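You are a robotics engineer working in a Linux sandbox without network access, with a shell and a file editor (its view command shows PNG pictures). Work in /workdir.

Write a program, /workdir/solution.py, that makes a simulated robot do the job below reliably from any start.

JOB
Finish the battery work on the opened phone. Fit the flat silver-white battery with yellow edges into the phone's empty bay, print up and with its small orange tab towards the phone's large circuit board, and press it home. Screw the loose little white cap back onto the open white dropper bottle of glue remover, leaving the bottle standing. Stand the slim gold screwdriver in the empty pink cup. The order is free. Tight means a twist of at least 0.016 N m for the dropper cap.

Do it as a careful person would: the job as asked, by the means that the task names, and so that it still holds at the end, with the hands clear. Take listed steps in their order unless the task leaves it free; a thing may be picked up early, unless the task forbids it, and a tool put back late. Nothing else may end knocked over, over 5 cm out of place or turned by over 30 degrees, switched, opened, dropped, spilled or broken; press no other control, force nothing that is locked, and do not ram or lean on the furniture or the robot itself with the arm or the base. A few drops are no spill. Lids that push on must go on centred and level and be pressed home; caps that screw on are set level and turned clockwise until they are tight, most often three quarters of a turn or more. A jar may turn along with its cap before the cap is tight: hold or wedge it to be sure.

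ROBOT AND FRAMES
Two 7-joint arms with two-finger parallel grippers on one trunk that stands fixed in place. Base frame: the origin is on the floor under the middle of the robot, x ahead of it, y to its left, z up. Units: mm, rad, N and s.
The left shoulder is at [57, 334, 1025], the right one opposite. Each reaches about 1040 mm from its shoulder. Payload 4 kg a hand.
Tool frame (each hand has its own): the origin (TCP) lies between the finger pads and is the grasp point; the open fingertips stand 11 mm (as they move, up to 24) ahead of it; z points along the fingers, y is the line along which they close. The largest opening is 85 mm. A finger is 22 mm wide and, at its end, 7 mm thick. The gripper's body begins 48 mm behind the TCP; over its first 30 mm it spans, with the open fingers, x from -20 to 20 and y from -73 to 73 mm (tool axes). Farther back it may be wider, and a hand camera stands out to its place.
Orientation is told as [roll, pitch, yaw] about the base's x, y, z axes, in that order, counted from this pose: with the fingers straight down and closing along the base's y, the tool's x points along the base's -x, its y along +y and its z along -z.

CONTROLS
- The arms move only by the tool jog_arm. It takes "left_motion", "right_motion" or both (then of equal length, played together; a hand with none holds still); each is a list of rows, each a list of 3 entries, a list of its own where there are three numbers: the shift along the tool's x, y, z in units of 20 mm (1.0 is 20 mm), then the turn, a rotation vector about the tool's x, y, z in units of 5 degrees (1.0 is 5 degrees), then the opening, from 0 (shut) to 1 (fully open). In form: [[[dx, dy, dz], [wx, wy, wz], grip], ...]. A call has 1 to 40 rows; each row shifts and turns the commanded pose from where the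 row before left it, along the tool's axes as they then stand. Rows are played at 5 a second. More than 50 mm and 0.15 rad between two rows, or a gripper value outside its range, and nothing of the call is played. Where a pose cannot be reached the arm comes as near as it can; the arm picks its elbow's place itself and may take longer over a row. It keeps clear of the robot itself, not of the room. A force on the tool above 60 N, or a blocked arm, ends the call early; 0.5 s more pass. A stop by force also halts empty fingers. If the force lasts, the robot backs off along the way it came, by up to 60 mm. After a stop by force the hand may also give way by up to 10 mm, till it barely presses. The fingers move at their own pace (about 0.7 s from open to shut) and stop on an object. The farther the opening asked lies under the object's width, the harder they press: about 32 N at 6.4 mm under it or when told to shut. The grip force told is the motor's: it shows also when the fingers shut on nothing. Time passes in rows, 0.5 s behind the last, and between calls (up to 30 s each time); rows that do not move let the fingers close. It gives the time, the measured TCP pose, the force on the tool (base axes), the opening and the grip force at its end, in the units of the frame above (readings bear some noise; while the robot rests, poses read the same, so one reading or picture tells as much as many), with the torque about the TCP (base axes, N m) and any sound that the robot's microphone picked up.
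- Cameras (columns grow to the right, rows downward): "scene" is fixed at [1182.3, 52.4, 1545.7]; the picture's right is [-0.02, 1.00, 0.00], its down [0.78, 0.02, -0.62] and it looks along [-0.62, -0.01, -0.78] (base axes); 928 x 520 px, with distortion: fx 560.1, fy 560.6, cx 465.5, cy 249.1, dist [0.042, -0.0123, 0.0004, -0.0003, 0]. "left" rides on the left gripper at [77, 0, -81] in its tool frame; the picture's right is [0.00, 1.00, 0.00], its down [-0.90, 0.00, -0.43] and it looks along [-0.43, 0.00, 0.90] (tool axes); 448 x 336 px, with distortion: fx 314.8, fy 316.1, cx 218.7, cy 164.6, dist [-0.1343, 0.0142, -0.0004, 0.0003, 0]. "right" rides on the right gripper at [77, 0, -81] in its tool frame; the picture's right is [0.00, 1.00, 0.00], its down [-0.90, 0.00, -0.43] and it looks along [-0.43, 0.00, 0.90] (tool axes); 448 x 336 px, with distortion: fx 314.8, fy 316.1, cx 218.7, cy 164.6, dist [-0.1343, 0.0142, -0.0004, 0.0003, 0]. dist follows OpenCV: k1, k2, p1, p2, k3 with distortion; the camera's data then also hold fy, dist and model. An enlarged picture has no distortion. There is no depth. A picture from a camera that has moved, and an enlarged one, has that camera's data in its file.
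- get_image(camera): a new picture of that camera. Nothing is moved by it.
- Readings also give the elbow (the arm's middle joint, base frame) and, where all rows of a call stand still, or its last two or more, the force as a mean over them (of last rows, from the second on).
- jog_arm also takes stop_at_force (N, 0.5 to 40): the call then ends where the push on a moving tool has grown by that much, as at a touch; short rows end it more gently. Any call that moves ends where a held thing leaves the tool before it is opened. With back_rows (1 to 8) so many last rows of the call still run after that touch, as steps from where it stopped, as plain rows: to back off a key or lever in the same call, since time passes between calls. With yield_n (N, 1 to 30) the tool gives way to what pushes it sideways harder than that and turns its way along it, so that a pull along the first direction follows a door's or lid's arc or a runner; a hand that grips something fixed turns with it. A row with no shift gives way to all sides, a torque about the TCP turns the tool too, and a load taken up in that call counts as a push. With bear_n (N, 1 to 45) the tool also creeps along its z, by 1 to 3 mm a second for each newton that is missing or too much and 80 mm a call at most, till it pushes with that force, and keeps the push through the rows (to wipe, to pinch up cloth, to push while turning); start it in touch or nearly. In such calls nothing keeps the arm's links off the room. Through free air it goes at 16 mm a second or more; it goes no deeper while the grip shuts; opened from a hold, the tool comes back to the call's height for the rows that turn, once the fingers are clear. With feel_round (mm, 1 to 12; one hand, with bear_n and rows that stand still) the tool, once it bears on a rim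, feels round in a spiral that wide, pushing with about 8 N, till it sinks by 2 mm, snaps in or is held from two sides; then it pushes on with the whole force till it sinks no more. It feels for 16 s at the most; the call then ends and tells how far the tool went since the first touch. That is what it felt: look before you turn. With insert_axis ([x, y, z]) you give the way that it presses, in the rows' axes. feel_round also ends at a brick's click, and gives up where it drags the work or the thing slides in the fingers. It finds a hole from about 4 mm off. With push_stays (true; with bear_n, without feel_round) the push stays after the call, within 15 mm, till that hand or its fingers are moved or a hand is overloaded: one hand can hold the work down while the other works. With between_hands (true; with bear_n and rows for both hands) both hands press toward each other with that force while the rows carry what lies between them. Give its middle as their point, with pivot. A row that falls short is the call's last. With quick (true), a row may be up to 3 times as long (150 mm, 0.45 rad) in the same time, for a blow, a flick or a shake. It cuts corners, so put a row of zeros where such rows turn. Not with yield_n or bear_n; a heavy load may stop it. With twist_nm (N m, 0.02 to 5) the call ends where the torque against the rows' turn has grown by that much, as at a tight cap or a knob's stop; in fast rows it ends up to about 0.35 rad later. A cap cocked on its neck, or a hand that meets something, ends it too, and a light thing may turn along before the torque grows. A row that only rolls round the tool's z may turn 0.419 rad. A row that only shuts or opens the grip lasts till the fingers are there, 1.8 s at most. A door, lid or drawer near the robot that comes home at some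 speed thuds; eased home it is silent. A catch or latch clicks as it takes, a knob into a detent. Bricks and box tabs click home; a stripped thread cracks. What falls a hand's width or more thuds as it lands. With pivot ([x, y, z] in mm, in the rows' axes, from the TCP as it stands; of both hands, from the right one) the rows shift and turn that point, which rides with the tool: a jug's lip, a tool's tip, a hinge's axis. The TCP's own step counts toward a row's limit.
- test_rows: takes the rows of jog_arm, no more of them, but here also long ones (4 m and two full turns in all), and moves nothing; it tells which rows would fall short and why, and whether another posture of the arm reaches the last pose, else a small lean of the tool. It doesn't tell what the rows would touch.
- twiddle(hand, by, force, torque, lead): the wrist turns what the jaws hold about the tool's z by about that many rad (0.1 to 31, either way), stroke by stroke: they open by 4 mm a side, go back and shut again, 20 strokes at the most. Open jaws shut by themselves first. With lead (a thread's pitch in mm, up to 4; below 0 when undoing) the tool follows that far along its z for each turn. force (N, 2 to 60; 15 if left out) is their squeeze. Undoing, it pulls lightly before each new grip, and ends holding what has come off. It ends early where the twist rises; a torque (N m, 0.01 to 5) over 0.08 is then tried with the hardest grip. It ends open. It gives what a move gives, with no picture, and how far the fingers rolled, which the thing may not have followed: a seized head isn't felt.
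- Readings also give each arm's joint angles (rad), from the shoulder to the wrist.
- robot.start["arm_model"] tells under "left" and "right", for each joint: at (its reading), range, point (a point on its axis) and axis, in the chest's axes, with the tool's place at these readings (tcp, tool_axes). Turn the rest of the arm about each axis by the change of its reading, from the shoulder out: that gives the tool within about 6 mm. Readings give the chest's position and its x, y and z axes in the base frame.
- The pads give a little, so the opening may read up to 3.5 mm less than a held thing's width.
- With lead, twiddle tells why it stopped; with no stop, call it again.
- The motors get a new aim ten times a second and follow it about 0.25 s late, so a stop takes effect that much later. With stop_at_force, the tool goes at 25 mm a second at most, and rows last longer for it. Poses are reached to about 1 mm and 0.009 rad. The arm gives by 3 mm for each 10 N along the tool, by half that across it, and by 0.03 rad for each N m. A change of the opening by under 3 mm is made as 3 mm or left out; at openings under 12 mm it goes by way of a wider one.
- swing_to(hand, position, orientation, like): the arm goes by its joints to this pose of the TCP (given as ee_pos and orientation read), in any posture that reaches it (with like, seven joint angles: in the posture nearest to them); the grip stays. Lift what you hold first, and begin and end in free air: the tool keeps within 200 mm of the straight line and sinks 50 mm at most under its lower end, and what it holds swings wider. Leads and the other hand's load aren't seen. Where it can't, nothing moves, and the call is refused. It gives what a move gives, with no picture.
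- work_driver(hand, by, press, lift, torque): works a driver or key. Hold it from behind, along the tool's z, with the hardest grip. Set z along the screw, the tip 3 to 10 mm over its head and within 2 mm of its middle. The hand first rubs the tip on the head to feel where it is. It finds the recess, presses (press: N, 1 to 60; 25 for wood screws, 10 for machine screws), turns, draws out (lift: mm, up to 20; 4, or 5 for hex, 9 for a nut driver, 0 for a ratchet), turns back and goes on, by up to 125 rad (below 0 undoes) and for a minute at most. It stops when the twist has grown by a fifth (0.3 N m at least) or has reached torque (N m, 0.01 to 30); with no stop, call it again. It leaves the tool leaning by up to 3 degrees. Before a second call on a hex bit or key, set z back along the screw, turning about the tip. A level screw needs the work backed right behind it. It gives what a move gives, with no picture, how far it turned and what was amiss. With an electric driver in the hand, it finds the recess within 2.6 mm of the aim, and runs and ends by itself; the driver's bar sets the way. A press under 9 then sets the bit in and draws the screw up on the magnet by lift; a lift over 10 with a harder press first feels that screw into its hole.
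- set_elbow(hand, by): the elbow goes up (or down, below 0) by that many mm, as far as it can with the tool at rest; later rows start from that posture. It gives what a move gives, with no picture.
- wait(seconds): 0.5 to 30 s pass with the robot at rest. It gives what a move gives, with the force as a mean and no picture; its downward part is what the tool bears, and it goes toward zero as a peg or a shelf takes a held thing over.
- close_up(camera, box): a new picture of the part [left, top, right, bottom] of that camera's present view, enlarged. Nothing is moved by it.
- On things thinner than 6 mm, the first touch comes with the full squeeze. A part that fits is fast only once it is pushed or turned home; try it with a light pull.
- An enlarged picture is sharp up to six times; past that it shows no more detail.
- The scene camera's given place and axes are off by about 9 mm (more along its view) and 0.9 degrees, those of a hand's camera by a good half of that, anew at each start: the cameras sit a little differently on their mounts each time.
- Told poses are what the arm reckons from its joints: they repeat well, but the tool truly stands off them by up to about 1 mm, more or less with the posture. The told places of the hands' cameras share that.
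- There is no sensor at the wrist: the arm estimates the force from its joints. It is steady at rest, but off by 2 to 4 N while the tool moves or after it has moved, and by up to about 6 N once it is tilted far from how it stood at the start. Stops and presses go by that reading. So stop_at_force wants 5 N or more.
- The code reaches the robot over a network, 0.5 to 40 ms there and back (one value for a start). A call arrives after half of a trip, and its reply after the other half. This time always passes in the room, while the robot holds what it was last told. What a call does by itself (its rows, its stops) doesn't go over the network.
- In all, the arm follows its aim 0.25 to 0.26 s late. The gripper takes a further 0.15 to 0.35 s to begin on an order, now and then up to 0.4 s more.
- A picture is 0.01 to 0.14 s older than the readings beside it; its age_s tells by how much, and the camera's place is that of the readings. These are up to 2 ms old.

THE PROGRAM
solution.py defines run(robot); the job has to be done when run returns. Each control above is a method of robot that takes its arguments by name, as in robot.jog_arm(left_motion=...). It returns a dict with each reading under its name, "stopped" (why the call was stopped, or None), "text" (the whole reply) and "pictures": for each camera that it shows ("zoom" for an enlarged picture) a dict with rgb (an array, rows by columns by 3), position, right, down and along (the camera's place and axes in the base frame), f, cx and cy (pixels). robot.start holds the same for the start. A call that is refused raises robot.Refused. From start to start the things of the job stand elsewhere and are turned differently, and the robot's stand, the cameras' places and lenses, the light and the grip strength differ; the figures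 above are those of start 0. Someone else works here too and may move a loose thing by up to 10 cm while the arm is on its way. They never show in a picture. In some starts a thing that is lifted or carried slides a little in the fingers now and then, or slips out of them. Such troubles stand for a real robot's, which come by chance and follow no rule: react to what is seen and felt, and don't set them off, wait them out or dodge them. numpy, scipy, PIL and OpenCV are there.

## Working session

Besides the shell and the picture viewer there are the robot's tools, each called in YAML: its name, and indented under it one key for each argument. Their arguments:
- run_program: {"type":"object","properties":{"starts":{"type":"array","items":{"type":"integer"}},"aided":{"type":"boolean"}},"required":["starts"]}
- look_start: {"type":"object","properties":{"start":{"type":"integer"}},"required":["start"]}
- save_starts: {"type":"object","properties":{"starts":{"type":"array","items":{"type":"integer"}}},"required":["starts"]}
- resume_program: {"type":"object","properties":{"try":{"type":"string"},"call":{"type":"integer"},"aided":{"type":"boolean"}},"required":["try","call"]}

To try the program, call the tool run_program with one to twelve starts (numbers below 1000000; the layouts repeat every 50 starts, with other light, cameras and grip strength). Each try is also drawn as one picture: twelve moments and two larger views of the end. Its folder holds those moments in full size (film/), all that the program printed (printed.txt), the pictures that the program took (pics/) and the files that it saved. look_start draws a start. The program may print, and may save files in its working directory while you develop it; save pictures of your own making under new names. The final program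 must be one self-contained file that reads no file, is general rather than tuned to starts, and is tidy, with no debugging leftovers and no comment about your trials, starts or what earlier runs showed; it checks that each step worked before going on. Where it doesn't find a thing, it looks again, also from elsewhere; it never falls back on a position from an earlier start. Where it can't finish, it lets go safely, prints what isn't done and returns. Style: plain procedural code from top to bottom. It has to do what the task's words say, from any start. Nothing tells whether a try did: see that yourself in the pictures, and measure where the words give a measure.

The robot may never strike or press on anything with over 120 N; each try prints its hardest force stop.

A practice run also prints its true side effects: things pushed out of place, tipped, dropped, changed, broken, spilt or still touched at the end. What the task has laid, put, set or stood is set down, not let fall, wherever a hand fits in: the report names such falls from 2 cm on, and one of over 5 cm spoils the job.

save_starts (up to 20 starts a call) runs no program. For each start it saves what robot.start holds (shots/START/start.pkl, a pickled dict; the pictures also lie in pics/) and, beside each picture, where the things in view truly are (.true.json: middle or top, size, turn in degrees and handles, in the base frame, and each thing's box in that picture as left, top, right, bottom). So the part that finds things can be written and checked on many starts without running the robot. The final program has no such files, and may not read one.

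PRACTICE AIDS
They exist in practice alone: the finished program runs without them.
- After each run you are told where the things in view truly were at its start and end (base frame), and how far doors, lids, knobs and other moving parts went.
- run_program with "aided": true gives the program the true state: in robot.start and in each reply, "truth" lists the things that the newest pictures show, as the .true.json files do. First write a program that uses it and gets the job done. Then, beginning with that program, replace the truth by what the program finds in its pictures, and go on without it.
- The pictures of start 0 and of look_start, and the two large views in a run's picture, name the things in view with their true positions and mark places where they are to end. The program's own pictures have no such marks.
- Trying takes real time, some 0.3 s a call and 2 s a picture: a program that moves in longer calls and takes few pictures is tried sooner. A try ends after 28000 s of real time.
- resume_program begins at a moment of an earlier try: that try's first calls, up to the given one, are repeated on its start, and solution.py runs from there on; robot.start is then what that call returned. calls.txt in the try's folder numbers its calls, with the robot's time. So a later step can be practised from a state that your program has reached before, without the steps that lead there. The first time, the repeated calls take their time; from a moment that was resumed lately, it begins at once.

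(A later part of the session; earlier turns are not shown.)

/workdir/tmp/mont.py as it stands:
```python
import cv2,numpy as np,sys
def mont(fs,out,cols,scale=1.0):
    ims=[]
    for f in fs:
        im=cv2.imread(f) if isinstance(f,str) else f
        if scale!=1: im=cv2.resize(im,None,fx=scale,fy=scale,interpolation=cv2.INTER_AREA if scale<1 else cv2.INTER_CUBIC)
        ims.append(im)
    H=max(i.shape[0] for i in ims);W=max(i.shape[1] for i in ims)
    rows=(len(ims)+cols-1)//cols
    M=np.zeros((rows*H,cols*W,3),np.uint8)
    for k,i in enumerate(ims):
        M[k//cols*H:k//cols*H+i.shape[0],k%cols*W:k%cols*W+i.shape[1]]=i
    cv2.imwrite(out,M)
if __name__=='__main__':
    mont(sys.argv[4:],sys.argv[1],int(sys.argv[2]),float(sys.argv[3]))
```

```bash
cd /workdir && cat src/i_cap.py src/j_driver.py src/k_run.py; cat tmp/mk.sh tmp/devlog.py tmp/b.sh tmp/ed.py tmp/off.py
```

```text
# ---------------------------------------------------------------- the cap

CAP_WIDTH, CAP_OPENING = 13.2, 26.0
CAP_SET_ON, CAP_SCREWED_DOWN = 40.3, 38.4
STROKE = 50.0
HELD_CAP = dict(KINDS["cap"], hidden=0.6, sure=0.4, slack=(1.5, 1.5, 0.1, 3, 3, 0.1))


def cap_grip(p, heading, tilt, height=2.0, opening=CAP_WIDTH):
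    """The tool's pose with the finger heels beside an upright cap, `height` over its foot."""
    R = lean(heading, tilt)
    return p + yawed(heading) @ [-0.5, 0, height] - R @ finger_heel(opening), R


def stroke_ends(tilt):
    """The tool's poses at the start and the end of one stroke on the bottle."""
    p = THINGS["bottle"][0] + CAP_SET_ON * UP
    return [cap_grip(p, outward("left", p) + side * STROKE / 2, tilt, 1.5) for side in (1, -1)]


def screwing_tilts():
    return [tilt for tilt in (40, 35, 45, 50, 55, 60) if all(reachable("left", *pose) for pose in stroke_ends(tilt))]


def pick_cap(robot):
    """Takes the standing cap by its skirt; gives its foot in the tool frame and the hand's tilt, or None."""
    p = THINGS["cap"][0]
    choices = [[cap_grip(p, outward("left", p) + aside, tilt)] for tilt in screwing_tilts() for aside in (0, 15, -15, 30, -30, 45, -45)]
    way = roomiest("left", choices, CAP_OPENING, obstacles("cap"), 10)
    if way is None:
        return None
    heading, tilt = heading_of(way[0][1][:, 2]), slope_of(-way[0][1])
    ARMS["opening"]["left"] = 50.0
    travel(robot, "left", *cap_grip(p + yawed(heading) @ [-45, 0, 45], heading, tilt))
    if not still_there(robot, "cap"):
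        return None
    p = THINGS["cap"][0]
    ARMS["opening"]["left"] = CAP_OPENING
    if not (move(robot, "left", *cap_grip(p, heading, tilt, 45)) and settle(robot, "left", *cap_grip(p, heading, tilt, 4, CAP_OPENING))):
        return None
    foot = p - feel(robot, "left", -UP, 4) * UP
    if abs(foot[2] - p[2]) > 3.5 or not settle(robot, "left", *cap_grip(foot, heading, tilt)):
        return None
    set_fingers(robot, "left", 0)
    return (in_hand("left", foot, np.eye(3))[0] * [1, 0, 1], tilt) if abs(width("left") - CAP_WIDTH) < 2.5 else None


def set_cap_on(robot, foot, tilt):
    """Carries the held cap to the bottle, lines it up by sight and lowers it onto the neck; False if that fails.

    The thread takes the cap a little higher than the bare neck stops it, so the touch tells whether it is centred.
    """
    R = stroke_ends(tilt)[0][1]
    behind = THINGS["bottle"][0] + yawed(heading_of(R[:, 2])) @ [-32, 0, 47]
    if not (shift(robot, "left", 12 * UP, 6, 1) and travel(robot, "left", behind - R @ foot, R, 12) and holding("left")):
        return False
    cap = sight(robot, HELD_CAP, tool_point("left", foot), UPRIGHT, 3)
    foot = in_hand("left", *cap)[0] if cap else foot
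    if not still_there(robot, "bottle"):
        return False
    for x, y in ((0, 0), (2.5, 0), (-2.5, 0), (0, 2.5), (0, -2.5), (0, 0)):
        if not (settle(robot, "left", THINGS["bottle"][0] + [x, y, 47] - R @ foot, R) and holding("left")):
            return False
        lower = feel(robot, "left", -UP, 47 - CAP_SET_ON)
        if not 1.1 < lower < 6:
            break
    return lower < 6 and holding("left")


def screw_stroke(robot, push):
    """Turns the held cap clockwise by one stroke while pushing on it, so that the table holds the bottle; then lets go."""
    p, R = tool_pose("left")
    axis = finger_heel(CAP_WIDTH) + 0.5 * R.T @ unit(flat(R[:, 2]))
    press = push * press_way("left", 0.3)
    pressed = shift(robot, "left", press, 4, 1)
    p, R = tool_pose("left")
    turned = yawed(-STROKE) @ R
    if pressed and follow(robot, "left", poses_between((p, R), (p + (R - turned) @ axis, turned), turn=4, about=axis), 0):
        shift(robot, "left", -press, 4, 1)
    set_fingers(robot, "left", CAP_OPENING)
    return tool_point("left", axis)


def screw_cap(robot, pushes):
    """Grips the cap on the bottle anew for each stroke; False if it isn't there to be gripped."""
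    for push in pushes:
        tilts = screwing_tilts()
        ARMS["opening"]["left"] = CAP_OPENING
        if not tilts or not move(robot, "left", *stroke_ends(tilts[0])[0], 8, finger_heel(CAP_WIDTH)):
            return False
        bottle = THINGS["bottle"][0]
        cap = sight(robot, dict(KINDS["cap"], hidden=0.6, sure=0.45), bottle + 39 * UP, UPRIGHT, 4)
        if cap:
            THINGS["bottle"] = at_height(cap[0], bottle[2]), np.eye(3)
        settle(robot, "left", *stroke_ends(tilts[0])[0])
        set_fingers(robot, "left", 0)
        if abs(width("left") - CAP_WIDTH) > 2.5:
            return False
        THINGS["bottle"] = at_height(screw_stroke(robot, push), bottle[2]), np.eye(3)
    return True


def cap_height(robot):
    """How high the cap's foot stands over the bottle's, seen from the side; None if it isn't on the standing bottle."""
    for aside in (0, -25, 25):
        face(robot, THINGS["bottle"][0] + 35 * UP, 220, aside, 78)
        view = look(robot, THINGS["bottle"][0] + 32 * UP, 80)
        p, R, bottle_score = best_fit(view, KINDS["bottle"], THINGS["bottle"][0], 8, UPRIGHT)
        q, _, cap_score = fit([view], KINDS["cap"], p + 39.5 * UP, R, (0.05, 0.05, 3, 0.1, 0.1, 0.1), 2.5)
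        if bottle_score > 0.35 and cap_score > 0.45:
            THINGS["bottle"] = p, np.eye(3)
            return q[2] - p[2]
    return None


def tighten_cap(robot):
    """Screws the cap down with strokes to spare, until it is seen at the end of its thread; None if it isn't on."""
    screw_stroke(robot, 4)
    for pushes in ([4, 6, 8, 12, 12, 16, 16, 18, 18], [16, 18, 18, 18], [16, 18, 18, 18], [16, 18, 18, 18]):
        turned = screw_cap(robot, pushes)
        back_off(robot, "left")
        height = cap_height(robot)
        if height is None:
            return None
        if turned and abs(height - CAP_SCREWED_DOWN) < 0.7:
            return True
    return False


def close_bottle(robot):
    """Sets the cap on the bottle and screws it tight, starting over whenever a step goes wrong."""
    for _ in range(8):
        if not (locate(robot, "bottle") and locate(robot, "cap")):
            return False
        grip = pick_cap(robot)
        if grip:
            picked_at = tool_pose("left")
            THINGS.pop("cap")
            if set_cap_on(robot, *grip):
                tight = tighten_cap(robot)
                if tight is not None:
                    return tight
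                continue
            put_back(robot, "left", *picked_at)
            THINGS["cap"] = resting("cap", tool_point("left", grip[0])), np.eye(3)
        back_off(robot, "left")
    return False


# ---------------------------------------------------------------- the screwdriver
# The right hand carries it while the left hand's camera watches from the side.

DRIVER_OPENING = 17.0
DRIVER_GRIP = 50.0
CUP_FLOOR = 4.5


def driver_grip(p, R, sideways, lengthways, roll, back=0.0):
    """The tool's pose with the finger ends astride the butt of a lying screwdriver, or that far back from there."""
    axis = unit(flat(R[:, 2]))
    turn = rot(math.radians(sideways) * axis) @ lean(heading_of(axis), lengthways, roll)
    return p - DRIVER_GRIP * R[:, 2] - (finger_end(10) - 4 + back) * turn[:, 2], turn


def pick_driver(robot):
    """Takes the screwdriver by its butt, leaning sideways as little as can be; gives its pose in the hand, or None."""
    rolls = (0, 180) if -60 < wrapped(heading_of(THINGS["driver"][1][:, 2]) - outward("right", THINGS["driver"][0])) < 150 else (180,)
    choices = [[driver_grip(*THINGS["driver"], sideways, lengthways, roll, back) for back in (0, 70)]
               for sideways in sorted(range(-33, 34, 3), key=abs) for roll in rolls for lengthways in (4, 0, 12, 24, -12)]
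    way = roomiest("right", choices, DRIVER_OPENING, obstacles(), 5)
    if way is None:
        return None
    (p, R), before = way[0], THINGS["driver"][0]
    ARMS["opening"]["right"] = DRIVER_OPENING
    if not (travel(robot, "right", *way[1]) and still_there(robot, "driver") and still_there(robot, "cup")):
        return None
    if not settle(robot, "right", p + flat(THINGS["driver"][0] - before) - 11 * R[:, 2], R, 12):
        return None
    if feel(robot, "right", R[:, 2], 11) < -6:
        return None
    shift(robot, "right", -1.0 * UP, rest=1)
    set_fingers(robot, "right", 0)
    place, turn = in_hand("right", *THINGS["driver"])
    return (place * [1, 0, 1], turn) if 5 < width("right") < 14 else None


def stand_driver(robot, held):
    """Lifts the held screwdriver, turns its tip down and lets it into the cup; False if that fails."""
    start, cup, axis = tool_pose("right"), THINGS["cup"][0], held[1][:, 2]
    tip = held[0] + DRIVER_TIP * axis
    over = cup + (CUP[-1][1] + 10) * UP
    tilt, roll = 65 - math.degrees(math.asin(axis[2])), 180 * (axis[0] > 0)
    turns = [lean(outward("right", cup) + aside, tilt, roll) for aside in (0, 15, -15, 30)]
    way = roomiest("right", [[(at - R @ tip, R) for at in (over, cup + CUP_FLOOR * UP)] for R in turns], 30, obstacles("cup"), 10)
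    lifted = start[0] + (over - tool_point("right", tip))[2] * UP, start[1]
    if not (way and move(robot, "right", *lifted, 12) and move(robot, "right", *way[0], 12, tip) and holding("right")):
        return False
    p, R = carried("right", held)
    seen = sight(robot, dict(KINDS["driver"], sure=0.45, slack=(6, 1.5, 6, 8, 8, 0.1)), p, [R], 6)
    if not still_there(robot, "cup"):
        return False
    held, R = in_hand("right", *seen) if seen else held, way[0][1]
    tip = held[0] + DRIVER_TIP * held[1][:, 2]
    down = THINGS["cup"][0] + (CUP_FLOOR + 3) * UP - 12 * unit(flat(R[:, 2]))
    if not move(robot, "right", over - R @ tip, R, 8):
        return False
    move(robot, "right", down - R @ tip, R, 8)
    set_fingers(robot, "right", 30)
    shift(robot, "right", -50 * R[:, 2])
    return True


def driver_in_cup(robot):
    """Whether the screwdriver is seen standing in the cup, which stands upright."""
    leans = [yawed(heading) @ rot([0, math.radians(180 + slope), 0]) for heading in range(0, 360, 10) for slope in (20, 30)]
    for aside in (0, -25):
        face(robot, THINGS["cup"][0] + 55 * UP, 250, aside, 45)
        view = look(robot, THINGS["cup"][0] + 55 * UP, 130)
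        p, _, cup_score = best_fit(view, KINDS["cup"], THINGS["cup"][0], 15, UPRIGHT)
        _, _, score = best_fit(view, dict(KINDS["driver"], slack=(3, 3, 2, 5, 5, 0.1)), p + 52 * UP, 16, leans)
        if cup_score > KINDS["cup"]["sure"] and score > 0.45:
            return True
    return False


def put_driver_away(robot):
    """Stands the screwdriver in the cup, starting over whenever a step goes wrong."""
    for _ in range(8):
        if not (locate(robot, "cup") and locate(robot, "driver")):
            return False
        face(robot, (THINGS["cup"][0] + THINGS["driver"][0]) / 2 + 40 * UP, 400, -28, 60)
        held = pick_driver(robot)
        picked_at = tool_pose("right")
        if held and not stand_driver(robot, held):
            put_back(robot, "right", *picked_at)
        back_off(robot, "right")
        go_home(robot, "right")
        if held and driver_in_cup(robot):
            return True
    return False


# ---------------------------------------------------------------- the job

def run(robot):
    keep(robot.start)
    if not (survey(robot) or survey(robot)):
        print("Nothing is done: the work mat was not found.")
        return
    for names in (("phone", "cup"), ("bottle", "cap")):
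        for name in names:
            locate(robot, name)
        go_home(robot, "left")
    for step, what in ((fit_battery, "The battery is not home in the phone."), (close_bottle, "The cap is not tight on the bottle."),
                       (put_driver_away, "The screwdriver does not stand in the cup.")):
        if not step(robot):
            print(what)
        go_home(robot, "left")
#!/bin/bash
cd /workdir; cat src/[a-k]_*.py $1 tmp/devlog.py > solution.py; python -m pyflakes solution.py 2>/dev/null | grep -v redefinition; python -c "import ast;ast.parse(open('solution.py').read())"


# ---- development hooks (never part of the final file)
import builtins, pickle, traceback, time
_OUT = open('out.txt', 'w')
def print(*a, **k):
    builtins.print(*a, file=_OUT, flush=True, **k)
np.set_printoptions(precision=2, suppress=True, linewidth=200)
DEV = {'log': [], 'stack': [], 'seen': {}, 'o': None, 'quiet': 0}
NAMES = {'phone battery': 'battery', 'opened phone': 'phone', 'dropper cap': 'cap', 'glue remover bottle': 'bottle', 'precision screwdriver': 'driver', 'pen cup': 'cup'}
def _clock(): return (ARMS['reading'] or {}).get('clock')
def _ind(): return '  ' * len(DEV['stack'])
def _truth(r):
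    for t in r.get('truth') or []:
        if t['name'] == 'opened phone' and DEV['o'] is None: DEV['o'] = np.array(t['centre']) - [851, -37, 772]
    for t in r.get('truth') or []:
        if t['name'] in NAMES and not (t['name'] == 'dropper cap' and t['centre'][0] - DEV['o'][0] > 985):
            n = NAMES[t['name']]; old = DEV.setdefault('told', {}).get(n)
            if old is None or norm(np.subtract(old['centre'], t['centre'])) > 2.5 or abs(old['tilt'] - t['tilt']) > 3:
                print(_ind() + 'TRUTH', n, t['centre'], t['yaw'], t['tilt'], 't', _clock()); DEV['told'][n] = t
            DEV['seen'][n] = t
def C(n): return np.array(DEV['seen'][n]['centre'], float)
class Spy:
    def __init__(s, robot):
        s.r = robot; s.start = robot.start; s.Refused = robot.Refused; s.n = 0; _truth(robot.start)
    def __getattr__(s, name):
        def call(**k):
            s.n += 1; DEV['calls'] = s.n
            r = getattr(s.r, name)(**k); _truth(r)
            if r.get('heard'): print(_ind() + 'HEARD', r['heard'], r.get('clock'))
            if r.get('stopped') and 'as much as was asked' not in r['stopped']: print(_ind() + 'STOPPED:', r['stopped'][:100], r.get('clock'))
            return r
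        return call
def _fmt(v):
    if isinstance(v, Spy): return ''
    if isinstance(v, dict): return ''
    if isinstance(v, np.ndarray):
        if v.shape == (3, 3): return 'E' + str(Rotation.from_matrix(v).as_euler('xyz', degrees=True).round(1))
        return str(v.round(2)) if v.size < 8 else '..'
    if isinstance(v, (tuple, list)): return '(' + ' '.join(_fmt(a) for a in v[:6]) + ')'
    if isinstance(v, (float, np.floating)): return '%.2f' % v
    return str(v)
def _trace(name, args=True, enter=False, only_false=False):
    f = globals()[name]
    def g(*a, **k):
        label = name + ' ' + (' '.join(x for x in map(_fmt, a[:args] if args is not True else a) if x) if args else '')
        if enter: print(_ind() + '>', label, 't', _clock(), 'call', DEV.get('calls'))
        DEV['stack'].append(name + ''.join(':' + x for x in a[1:2] if isinstance(x, str)))
        try: r = f(*a, **k)
        finally: DEV['stack'].pop()
        if not (only_false and r): print(_ind() + label, '->', _fmt(r), 't', _clock())
        return r
    globals()[name] = g
_look = look
def look(robot, at=None, size=None):
    v = _look(robot, at, size)
    DEV['log'].append(dict(tag='/'.join(DEV['stack']), at=at, size=size, view=dict(v, rgb=v['rgb'].astype(np.uint8), free=v['free'].astype(np.uint8)), seen=dict(DEV['seen']), pose=tool_pose('left'), right=tool_pose('right'), width=width('left'), o=DEV['o'], things=dict(THINGS), clock=_clock(), fits=[], call=DEV['calls']))
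    return v
def _kind(kind): return kind['edges'].__name__[:-6]
_fit = fit
def fit(views, kind, p, R, slack, reach):
    r = _fit(views, kind, p, R, slack, reach); n = _kind(kind)
    if DEV['log']: DEV['log'][-1]['fits'].append((n, len(views), p, R, slack, reach, r))
    if not DEV['quiet']: print(_ind() + 'fit', n, len(views), _fmt(r), '#%d' % (len(DEV['log']) - 1))
    return r
_best = best_fit
def best_fit(view, kind, p, spread, turns):
    slack = {k: v for k, v in kind.items() if k not in ('edges', 'channel', 'turns')}
    DEV['quiet'] = 1; r = _best(view, kind, p, spread, turns); DEV['quiet'] = 0
    if DEV['log']: DEV['log'][-1].setdefault('best', []).append((_kind(kind), p, spread, turns if len(turns) < 3 else None, slack, r))
    print(_ind() + ('tile' if spread > 40 else 'best'), _kind(kind), _fmt(r), '#%d' % (len(DEV['log']) - 1))
    return r
_feel = feel
def feel(robot, hand, way, gap):
    p = tool_pose(hand)[0]; r = _feel(robot, hand, way, gap)
    print(_ind() + 'feel %.1f' % r, bool(ARMS['reading']['stopped']), 'went', (tool_pose(hand)[0] - p).round(1), 'heel', tool_point(hand, finger_heel(width(hand))).round(1), 'F', ARMS['reading'][hand + '_ft_force'])
    return r
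_move = move
def move(robot, hand, p, R, *a, **k):
    r = _move(robot, hand, p, R, *a, **k)
    if not r: print(_ind() + 'MOVE FAILED', hand, _fmt((p, R)), 'at', _fmt(tool_pose(hand)), np.array(ARMS['reading'][hand + '_joint angles']))
    return r
_set_fingers = set_fingers
def set_fingers(robot, hand, opening):
    r = _set_fingers(robot, hand, opening)
    if holding(hand) and 'screw_cap' not in DEV['stack']: print(_ind() + 'width', width(hand), 'tool', _fmt(tool_pose(hand)))
    return r
for _n in ('face', 'travel', 'settle', 'roomiest'): _trace(_n, 2, only_false=True)
for _n in ('locate',): _trace(_n, 2, enter=True)
for _n in ('confirm', 'still_there', 'fit_mount'): _trace(_n, 2)
for _n in list(globals()):
    if callable(globals()[_n]) and _n.startswith(('pick_', 'lay_', 'press_b', 'screw_', 'stand_', 'set_cap', 'fit_battery', 'close_bottle', 'slide_', 'tighten', 'carry_b', 'right_cap', 'survey', 'put_')): _trace(_n, 0, enter=True)
    elif callable(globals()[_n]) and _n.endswith(('_is_home', '_is_down', '_in_cup', 'seat_offset', 'cap_height', 'see_phone')): _trace(_n, 0)
_run = run
def run(robot):
    t0 = time.time()
    try: _run(Spy(robot))
    except Exception:
        print(traceback.format_exc()); builtins.print(traceback.format_exc()[-600:])
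    finally:
        print('END', _clock(), 'calls', DEV.get('calls'), 'pics', len(DEV['log']), 'real', round(time.time() - t0))
        for n, t in DEV['seen'].items(): print('  ', n, t['centre'], t['yaw'], t['tilt'])
        pickle.dump(DEV['log'], open('log.pkl', 'wb'))
#!/bin/bash
# very brief view of runs
for r in "$@"; do echo "=== $r"; cat /workdir/runs/$r/out.txt | grep -v -E "^ *(tile|> |confirm .* True|fit (fingers|mat)|fit_mount|locate .* True|still_there .* True|see_phone.* True|screw_stroke|best|survey)" | grep -v "t None" | sed -E 's/ +/ /g; s/\[ /[/g; s/-0\. /0 /g; s/\.0([], ])/\1/g; s/TRUTH/T/' | cut -c1-${W:-125}; done
def sub(path, old, new):
    path = '/workdir/src/' + path if '/' not in path else path
    s = open(path).read()
    assert old in s, (path, old)
    open(path, 'w').write(s.replace(old, new, 1))
import pickle,sys,glob,time
sys.path.insert(0,'/workdir/tmp')
from mont import mont
for f in sorted(glob.glob('/workdir/src/[a-g]_*.py')): exec(open(f).read())
np.set_printoptions(precision=2, suppress=True, linewidth=200)
def conv(v):
    v=dict(v,rgb=v['rgb'].astype(np.float32),free=v['free'].astype(np.float32))
    if 'lens' not in v:
        K=np.array([[v['focal'][0],0,v['middle'][0]],[0,v['focal'][1],v['middle'][1]],[0,0,1]])
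        v['lens']=K; v['rgb']=cv2.undistort(v['rgb'],K,v['dist']); v['free']=cv2.undistort(v['free'],K,v['dist'])
    return v
def logs(pat):
    for d in sorted(sum([glob.glob('/workdir/runs/'+g) for g in pat.split(',')],[])):
        L=pickle.load(open(d+'/log.pkl','rb'))
        for l in L: l['view']=conv(l['view'])
        yield d.split('/')[-1],L
def V(L,tag): return [l['view'] for l in L if l['tag']==tag]
def draw(view,kind,p,R,scale=1):
    im=cv2.resize(view['rgb'][...,::-1].astype(np.uint8),None,fx=scale,fy=scale,interpolation=cv2.INTER_CUBIC)
    e=edges_of(kind,view,p,R,kind['spacing']/1.5); u,n=edges_in_picture(view,e,p,R)
    for a,b,s in zip((u+0.5)*scale-0.5,n,e[:,9]):
        cv2.line(im,tuple((a*16).astype(int)),tuple(((a+b*3)*16).astype(int)),(0,0,255) if s else (0,200,0),1,cv2.LINE_AA,4)
    return im
def euler(R): return Rotation.from_matrix(R).as_euler('xyz',degrees=True)
```

```bash
cd /workdir && ls runs | tail -12; ls runs/025_start1 | head -20; cp -r src tmp/src_ctx5; cat tmp/show2.py tmp/c4.py; ls tmp
```

```text
019_start6
020_start1
021_start1
021_start2
022_start1
022_start2
023_start2
024_start2
025_start1
025_start3
025_start4
025_start6
calls.txt
film
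film.png
log.pkl
out.txt
pics
printed.txt
solution.py
import pickle,sys,cv2,glob,numpy as np
sys.path.insert(0,'/workdir/tmp')
from mont import mont
ims=[]
for d in sorted(sum([glob.glob('/workdir/runs/'+g) for g in sys.argv[1].split(',')],[])):
    L=pickle.load(open(d+'/log.pkl','rb'))
    tags=sys.argv[2].split(',')
    a=[]
    for i,l in enumerate(L):
        if any(t in l['tag'] for t in tags) or tags==['all']:
            im=l['view']['rgb'][...,::-1].copy()
            for c in cv2.findContours(1-l['view']['free'],cv2.RETR_LIST,cv2.CHAIN_APPROX_SIMPLE)[0]: cv2.polylines(im,[c],True,(0,255,0),1)
            cv2.putText(im,d.split('start')[-1]+' #%d '%i+l['tag'][-34:],(3,14),0,0.5,(0,0,255),1)
            a.append(im)
    if len(sys.argv)>5: a=eval('a['+sys.argv[5]+']')
    ims+=a
mont(ims,'/workdir/tmp/m1.png',int(sys.argv[3]),float(sys.argv[4]))
print(len(ims))
from off import *
import json
exec(open('/workdir/src/j_driver.py').read())
seen=set()
for k in range(40):
    T={}
    for f in glob.glob('/workdir/shots/%d/pics/*.true.json'%k):
        for t in json.load(open(f))['things']: T[t['name']]=t
    if 'opened phone' not in T: print(k,'no phone'); continue
    ph=np.array(T['opened phone']['centre']); o=ph-[851,-37,772]
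    cupc=T.get('pen cup',{}).get('centre') or T.get('cup',{}).get('top')
    THINGS.clear(); THINGS['mat']=np.array([851,-24,762.5])+o,yawed(2)
    THINGS['phone']=ph+[-12,1,-3],yawed(-9)
    if cupc is not None: THINGS['cup']=at_height(cupc,762.5),np.eye(3)
    THINGS['driver']=np.array([775,-153,767.3])+o,yawed(90)@rot([0,math.pi/2,0])
    keys=[(s,r,l) for s in sorted(range(-33,34,3),key=abs) for r in (0,180) for l in (4,0,12,24,-12)]
    ch=[[driver_grip(*THINGS['driver'],s,l,r,b) for b in (0,70)] for s,r,l in keys]
    t=time.time(); way=roomiest('right',ch,DRIVER_OPENING,obstacles(),5)
    i=[j for j,c in enumerate(ch) if c is way][0]
    print(k,o[:2],None if cupc is None else (np.array(cupc)-o)[:2],keys[i],'room %.1f'%room_at(way,17,obstacles()),'%.1fs'%(time.time()-t))
b.sh
base.py
c1.py
c2.py
c3.py
c4.py
c5.py
c6.py
c7.py
cal.py
capl.py
collect.py
devlog.py
e1.py
e10.py
e11.py
e12.py
e13.py
e14.py
e15.py
e16.py
e2.py
e3.py
e4.py
e5.py
e6.py
e7.py
e8.py
e9.py
ed.py
m1.png
m2.png
m3.py
m4.py
meas.py
meas2.py
mk.sh
mont.py
o.sh
off.py
p1.py
p2.py
p3.py
quiet.py
show.py
show2.py
src_ctx3
src_ctx4
src_ctx5
t1.py
t2.py
t3.py
t_lay.py
t_loc.py
t_mat.py
vis.py
```

View /workdir/start0/pics/000_scene.png

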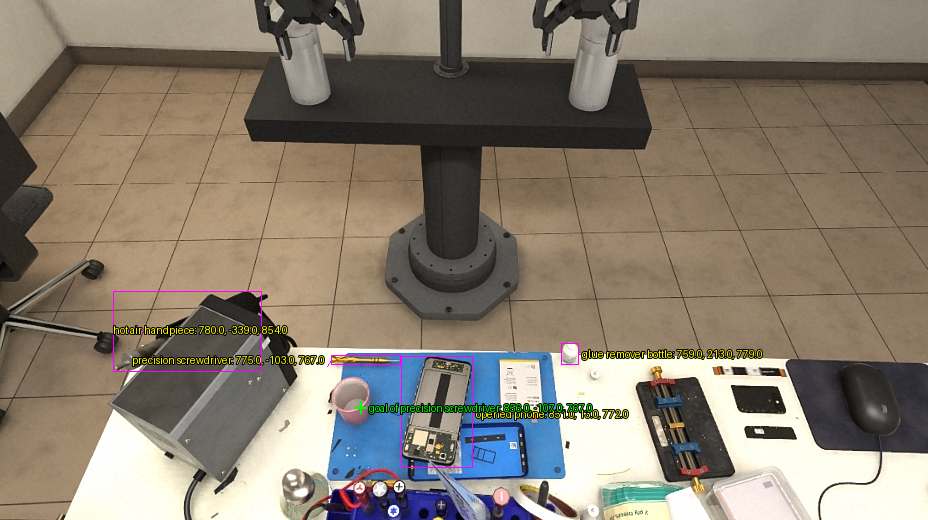

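```bash
cd /workdir && cat runs/025_start3/out.txt | grep -v -E "^ *(tile|best|fit )" | sed -E 's/ +/ /g' | cut -c1-150 | sed -n 1,140p
```

```text
TRUTH phone [901.0, -87.0, 772.0] -99.0 4 t None
TRUTH bottle [909.0, 174.0, 779.0] 43.0 0 t None
TRUTH driver [825.0, -203.0, 767.0] 0.0 90 t None
> survey t 0.0 call None
 TRUTH cap [840.0, 150.0, 770.0] -90.0 0 t 3.3
 TRUTH battery [867.0, 35.0, 765.0] -90.0 0 t 3.3
 TRUTH cup [875.0, -210.0, 793.0] -90.0 0 t 19.4
 fit_mount ( ) [884.37 -2.89 765. ] -> [ 0. 0. 0. -2.9 -0.58 7.66] t 29.2
survey -> True t 29.2
> locate phone t 29.2 call 18
 confirm phone -> True t 36.9
locate phone -> True t 36.9
> locate cup t 36.9 call 24
 confirm cup -> True t 46.3
locate cup -> True t 46.3
> locate bottle t 52.2 call 34
 confirm bottle -> True t 58.9
locate bottle -> True t 58.9
> locate cap t 58.9 call 40
 confirm cap -> True t 66.2
locate cap -> True t 66.2
> fit_battery t 71.0 call 50
 > locate battery t 71.0 call 50
 confirm battery -> True t 81.9
 locate battery -> True t 81.9
 see_phone -> True t 84.4
 seat_offset -> (122.75 8.84) t 84.4
 > carry_battery t 84.4 call 62
 > pick_battery t 84.4 call 62
 still_there battery -> True t 86.7
 feel -0.6 True went [ 0.4 -0.4 -6.4] heel [862.9 34.6 765.4] F [0.4, 1.1, 3.9]
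 width 62.6 tool ([856. 35.3 787.4] E[178.9 -46.2 0.9])
 pick_battery -> ([-10.09 0. 16.66] E[180. -45. 0.]) t 102.9
 > lay_battery t 102.9 call 76
 TRUTH battery [868.0, 35.0, 786.0] -90.0 0 t 102.9
 TRUTH battery [893.0, -86.0, 788.0] -99.0 3 t 104.5
 TRUTH battery [895.0, -85.0, 782.0] -99.0 3 t 107.6
 TRUTH battery [895.0, -85.0, 776.0] -99.0 3 t 109.8
 feel 2.7 True went [ 0.3 -0.3 -6.2] heel [888.8 -83.8 777.2] F [1.1, 0.9, 3.9]
 lay_battery -> True t 112.8
 carry_battery -> None t 112.8
 > locate battery t 118.4 call 85
 confirm battery -> True t 122.2
 locate battery -> True t 122.2
 seat_offset -> (1.12 0.60) t 124.6
 see_phone -> True t 124.6
 seat_offset -> (1.24 0.70) t 124.6
 > press_battery t 124.6 call 91
 still_there battery -> True t 126.7
 feel -2.3 True went [ 0.8 -0.1 -4.6] heel [889.4 -85.1 778.3] F [-0.1, -0.3, 2.5]
 TRUTH battery [896.0, -87.0, 774.0] -100.0 4 t 140.8
 HEARD snap 145.8
 press_battery -> None t 145.8
 TRUTH battery [894.0, -85.0, 773.0] -99.0 4 t 145.8
 > locate battery t 150.1 call 107
 confirm battery -> True t 157.3
 locate battery -> True t 157.3
 seat_offset -> (0.42 0.52) t 159.7
 see_phone -> True t 159.7
 seat_offset -> (1.01 0.61) t 159.7
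fit_battery -> True t 159.7
> close_bottle t 165.1 call 117
 > locate bottle t 165.1 call 117
 confirm bottle -> True t 171.6
 locate bottle -> True t 171.6
 > locate cap t 171.6 call 122
 confirm cap -> True t 175.6
 locate cap -> True t 175.6
 > pick_cap t 175.6 call 126
 still_there cap -> True t 177.9
 feel -0.6 True went [ 0.5 -0.2 -3.4] heel [840.6 150.1 761.9] F [0.4, 1.2, 3.7]
 width 13.3 tool ([833.1 152.1 789.9] E[-179.6 -39.7 -13.1])
 pick_cap -> ([-11.76 0. 26.61] 40.00) t 192.8
 > set_cap_on t 192.8 call 139
 TRUTH cap [840.0, 150.0, 782.0] -90.0 0 t 192.8
 TRUTH cap [878.0, 166.0, 817.0] -62.0 1 t 194.0
 still_there bottle -> True t 195.9
 TRUTH cap [909.0, 174.0, 816.0] -62.0 0 t 195.9
 TRUTH cap [910.0, 173.0, 811.0] -62.0 0 t 203.5
 feel -0.7 True went [ 0.6 -0.7 -6. ] heel [909.8 173.2 804.4] F [0.3, 1.3, 2.2]
 set_cap_on -> True t 206.6
 > tighten_cap t 206.6 call 151
 > screw_stroke t 206.6 call 151
 TRUTH bottle [909.0, 171.0, 779.0] 39.0 1 t 207.8
 screw_stroke -> [909.31 173.2 804.28] t 214.0
 > screw_cap t 214.0 call 155
 TRUTH cap [908.0, 171.0, 810.0] -112.0 0 t 218.9
 > screw_stroke t 220.8 call 160
 screw_stroke -> [909.23 171.12 803.27] t 228.1
 > screw_stroke t 239.6 call 174
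 TRUTH bottle [908.0, 168.0, 779.0] 33.0 0 t 240.8
 TRUTH cap [908.0, 168.0, 810.0] 149.0 0 t 240.8
 screw_stroke -> [907.98 169.01 802.97] t 247.0
 > screw_stroke t 258.5 call 188
 screw_stroke -> [907.91 166.82 802.5 ] t 266.0
 TRUTH bottle [907.0, 165.0, 779.0] 32.0 1 t 274.6
 TRUTH cap [908.0, 164.0, 810.0] 98.0 2 t 274.6
 > screw_stroke t 276.6 call 201
 screw_stroke -> [908.48 165.83 802.98] t 284.7
 > screw_stroke t 292.5 call 211
 screw_stroke -> [907.13 164.55 802.79] t 300.6
 TRUTH cap [906.0, 162.0, 809.0] -2.0 1 t 310.2
 > screw_stroke t 312.1 call 225
 TRUTH bottle [905.0, 162.0, 779.0] 30.0 1 t 317.0
 screw_stroke -> [906.39 163.09 803.63] t 320.6
 > screw_stroke t 332.1 call 239
 screw_stroke -> [906.94 161.81 802.87] t 340.7
 > screw_stroke t 352.2 call 253
 TRUTH cap [904.0, 160.0, 809.0] -144.0 0 t 358.9
 screw_stroke -> [905.16 161.66 802.49] t 360.8
 > screw_stroke t 371.6 call 266
 TRUTH bottle [902.0, 159.0, 779.0] -74.0 0 t 373.3
 screw_stroke -> [904.23 160.02 803.11] t 380.1
 screw_cap -> True t 380.1
 cap_height -> 38.92 t 387.1
 tighten_cap -> True t 387.1
close_bottle -> True t 387.1
> put_driver_away t 392.6 call 276
 > locate cup t 392.6 call 276
 confirm cup -> True t 399.3
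 locate cup -> True t 399.3
 > locate driver t 399.3 call 280
 confirm driver -> True t 406.5
 locate driver -> True t 406.5
 > pick_driver t 409.5 call 287
 still_there driver -> True t 413.7
 still_there cup -> True t 413.7
 feel 1.6 True went [ 2.7 -0.2 -12.3] heel [ 826.1 -263.9 763. ] F [1.2, -1.4, 1.9]
 width 11.2 tool ([ 821. -252.6 786.1] E[168. 0. 89.7])
 pick_driver -> ([49.84 0. 17.8 ] E[-92.7 -78. -86.8]) t 426.6
 > stand_driver t 426.6 call 297
 TRUTH driver [825.0, -203.0, 833.0] -1.0 91 t 426.6
 TRUTH driver [898.0, -208.0, 884.0] 108.0 25 t 428.8
 still_there cup -> True t 433.5
 TRUTH driver [886.0, -210.0, 819.0] 108.0 25 t 434.9
 TRUTH driver [886.0, -208.0, 813.0] 109.0 31 t 437.7
 stand_driver -> True t 441.9
 driver_in_cup -> True t 454.1
put_driver_away -> True t 454.1
END 461.0 calls 313 pics 64 real 716
```

```bash
cd /workdir && grep -n -A200 "> put_driver_away" runs/025_start1/out.txt | grep -v -E "(tile|best|fit |confirm|locate)" | sed -E 's/ +/ /g' | cut -c1-150 | head -50; grep -E "lay_battery|TRUTH battery|pick_battery ->" runs/025_start1/out.txt | sed -E 's/ +/ /g' | cut -c1-90 | head -70
```

```text
526:> put_driver_away t 1021.1 call 719
538- > pick_driver t 1037.3 call 730
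540- still_there driver -> True t 1044.2
542- still_there cup -> True t 1044.2
543- feel -1.6 True went [ 2.9 0.4 -9. ] heel [ 775.1 -213.6 763.7] F [0.3, -0.7, 1.1]
544- width 11.6 tool ([ 768.6 -202.3 786.5] E[164.9 0.3 89.8])
545- pick_driver -> ([49.89 0. 20.42] E[-92.4 -74.9 -87.2]) t 1059.0
546- > stand_driver t 1059.0 call 745
547- TRUTH driver [782.0, -174.0, 767.0] -2.0 90 t 1059.0
548- STOPPED: stopped in row 7 (right hand): the held thing left the tool; the commanded pose is now the measured 1060.8
549- MOVE FAILED right ([ 768.6 -202.3 852.55] E[164.9 0.3 89.8]) at ([ 769.1 -203. 851.7] E[164.9 0.3 89.8]) [0.2 0.97 0. 0.96 0.07 0.95 1.33]
550- stand_driver -> False t 1060.8
551- > put_back t 1060.8 call 746
552- put_back -> None t 1060.8
557- driver_in_cup -> False t 1077.0
568- > pick_driver t 1089.0 call 765
570- still_there driver -> True t 1096.5
572- still_there cup -> True t 1096.5
573- feel -1.6 True went [ 1.1 -2.1 -9.1] heel [ 780.3 -234.8 766.8] F [-0.1, -0.2, 1.1]
574- width 10.8 tool ([ 777. -218.5 787.5] E[170.9 11.8 85.9])
575- pick_driver -> ([49.07 0. 11.29] E[-144.7 -74.8 -36.4]) t 1111.5
576- > stand_driver t 1111.5 call 780
577- TRUTH driver [782.0, -174.0, 832.0] -2.0 91 t 1111.5
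578- TRUTH driver [816.0, -198.0, 767.0] -152.0 92 t 1113.7
579- HEARD thud 1115.2
580- STOPPED: stopped in row 5 (right hand): the held thing left the tool; the commanded pose is now the measured 1115.2
581- MOVE FAILED right ([ 846.1 -155. 931.32] E[-180. 77.3 -167.5]) at ([ 812.8 -219.2 874.9] E[159.9 24.3 102.6]) [0.36 1.02 0.11 0.89 0.41 0.94 1.36
582- stand_driver -> False t 1115.2
583- > put_back t 1115.2 call 782
584- put_back -> None t 1115.2
589- driver_in_cup -> False t 1128.6
604- > pick_driver t 1149.8 call 805
605- roomiest right ((([ 841.05 -243.83 783.78] E[180. -4. 117.4]) ([ 843.29 -248.17 853.61] E[180. -4. 117.4])) (([ 840.39 -242.56 783.83] E[180. 0. 
606- pick_driver -> None t 1149.8
617- > pick_driver t 1168.4 call 818
618- roomiest right ((([ 840.84 -244.19 783.79] E[180. -4. 117.2]) ([ 843.07 -248.54 853.62] E[180. -4. 117.2])) (([ 840.19 -242.92 783.84] E[180. 0. 
619- pick_driver -> None t 1168.4
630- > pick_driver t 1186.4 call 831
631- roomiest right ((([ 840.35 -244.32 783.82] E[180. -4. 116.8]) ([ 842.55 -248.68 853.65] E[180. -4. 116.8])) (([ 839.71 -243.05 783.87] E[180. 0. 
632- pick_driver -> None t 1186.4
643- > pick_driver t 1204.4 call 844
644- roomiest right ((([ 840.48 -244.49 783.79] E[180. -4. 116.8]) ([ 842.68 -248.85 853.62] E[180. -4. 116.8])) (([ 839.83 -243.21 783.84] E[180. 0. 
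645- pick_driver -> None t 1204.4
656- > pick_driver t 1222.3 call 857
657- roomiest right ((([ 840.96 -243.88 783.72] E[180. -4. 117.3]) ([ 843.2 -248.22 853.55] E[180. -4. 117.3])) (([ 840.3 -242.61 783.77] E[180. 0. 11
658- pick_driver -> None t 1222.3
669- > pick_driver t 1240.4 call 870
670- roomiest right ((([ 840.73 -244.46 783.81] E[180. -4. 116.8]) ([ 842.93 -248.82 853.64] E[180. -4. 116.8])) (([ 840.09 -243.18 783.86] E[180. 0. 
671- pick_driver -> None t 1240.4
672-put_driver_away -> False t 1246.2
 TRUTH battery [817.0, 85.0, 765.0] -90.0 0 t 3.1
 > lay_battery t 108.0 call 81
 TRUTH battery [817.0, 86.0, 787.0] -90.0 0 t 108.0
 TRUTH battery [844.0, -36.0, 787.0] -99.0 6 t 109.5
 lay_battery -> False t 112.7
 TRUTH battery [819.0, 86.0, 787.0] -91.0 0 t 112.7
 TRUTH battery [818.0, 86.0, 771.0] -90.0 0 t 116.0
 TRUTH battery [819.0, 85.0, 765.0] -90.0 0 t 117.3
 > lay_battery t 155.9 call 115
 TRUTH battery [820.0, 86.0, 787.0] -90.0 0 t 155.9
 TRUTH battery [844.0, -36.0, 788.0] -99.0 6 t 157.4
 lay_battery -> False t 160.6
 TRUTH battery [824.0, 83.0, 765.0] -90.0 0 t 160.6
 > lay_battery t 197.6 call 146
 TRUTH battery [824.0, 83.0, 787.0] -90.0 0 t 197.6
 TRUTH battery [844.0, -35.0, 788.0] -99.0 5 t 199.1
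 lay_battery -> False t 202.1
 TRUTH battery [823.0, 83.0, 787.0] -90.0 0 t 202.1
 TRUTH battery [824.0, 83.0, 771.0] -90.0 0 t 205.2
 TRUTH battery [824.0, 83.0, 765.0] -90.0 0 t 206.7
 > lay_battery t 246.3 call 180
 TRUTH battery [824.0, 83.0, 785.0] -90.0 0 t 246.3
 TRUTH battery [843.0, -35.0, 787.0] -100.0 6 t 247.9
 lay_battery -> False t 250.8
 TRUTH battery [824.0, 83.0, 787.0] -90.0 0 t 250.8
 TRUTH battery [824.0, 84.0, 771.0] -90.0 1 t 253.9
 TRUTH battery [824.0, 84.0, 765.0] -90.0 0 t 255.4
 > lay_battery t 290.8 call 210
 TRUTH battery [824.0, 84.0, 787.0] -90.0 0 t 290.8
 TRUTH battery [844.0, -36.0, 787.0] -100.0 6 t 292.3
 lay_battery -> False t 295.3
 TRUTH battery [824.0, 83.0, 786.0] -90.0 0 t 295.3
 TRUTH battery [824.0, 84.0, 771.0] -90.0 0 t 298.4
 TRUTH battery [824.0, 84.0, 765.0] -90.0 0 t 299.7
 > lay_battery t 336.0 call 241
 TRUTH battery [825.0, 84.0, 786.0] -90.0 0 t 336.0
 TRUTH battery [835.0, 21.0, 775.0] -95.0 8 t 337.5
 lay_battery -> False t 339.3
 > lay_battery t 374.0 call 270
 TRUTH battery [836.0, 20.0, 788.0] -95.0 9 t 374.0
 TRUTH battery [844.0, -35.0, 787.0] -99.0 4 t 375.3
 lay_battery -> False t 377.3
 TRUTH battery [835.0, 21.0, 788.0] -95.0 9 t 377.3
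 TRUTH battery [836.0, 21.0, 781.0] -95.0 9 t 379.4
 TRUTH battery [836.0, 20.0, 774.0] -96.0 9 t 380.5
 > lay_battery t 420.4 call 304
 TRUTH battery [836.0, 19.0, 787.0] -96.0 9 t 420.4
 TRUTH battery [841.0, -9.0, 777.0] -97.0 4 t 421.8
 lay_battery -> False t 423.3
 > lay_battery t 457.4 call 333
 TRUTH battery [841.0, -9.0, 787.0] -97.0 4 t 457.4
 TRUTH battery [844.0, -36.0, 788.0] -99.0 5 t 458.7
 lay_battery -> False t 460.3
 TRUTH battery [841.0, -9.0, 789.0] -97.0 4 t 460.3
 TRUTH battery [841.0, -10.0, 783.0] -97.0 4 t 462.0
 TRUTH battery [841.0, -10.0, 777.0] -97.0 4 t 463.1
 > lay_battery t 502.8 call 367
 TRUTH battery [841.0, -10.0, 786.0] -97.0 4 t 502.8
 TRUTH battery [844.0, -35.0, 787.0] -100.0 7 t 504.1
 lay_battery -> False t 505.6
 TRUTH battery [841.0, -10.0, 789.0] -97.0 4 t 505.6
 TRUTH battery [841.0, -10.0, 783.0] -97.0 4 t 507.3
 TRUTH battery [840.0, -9.0, 777.0] -97.0 4 t 508.4
 > lay_battery t 543.9 call 397
 TRUTH battery [841.0, -9.0, 788.0] -97.0 4 t 543.9
 TRUTH battery [843.0, -35.0, 787.0] -98.0 5 t 545.2
 lay_battery -> False t 546.8
 TRUTH battery [841.0, -10.0, 789.0] -97.0 4 t 546.8
 TRUTH battery [840.0, -8.0, 783.0] -97.0 4 t 548.4
 TRUTH battery [840.0, -8.0, 777.0] -97.0 4 t 549.6
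```

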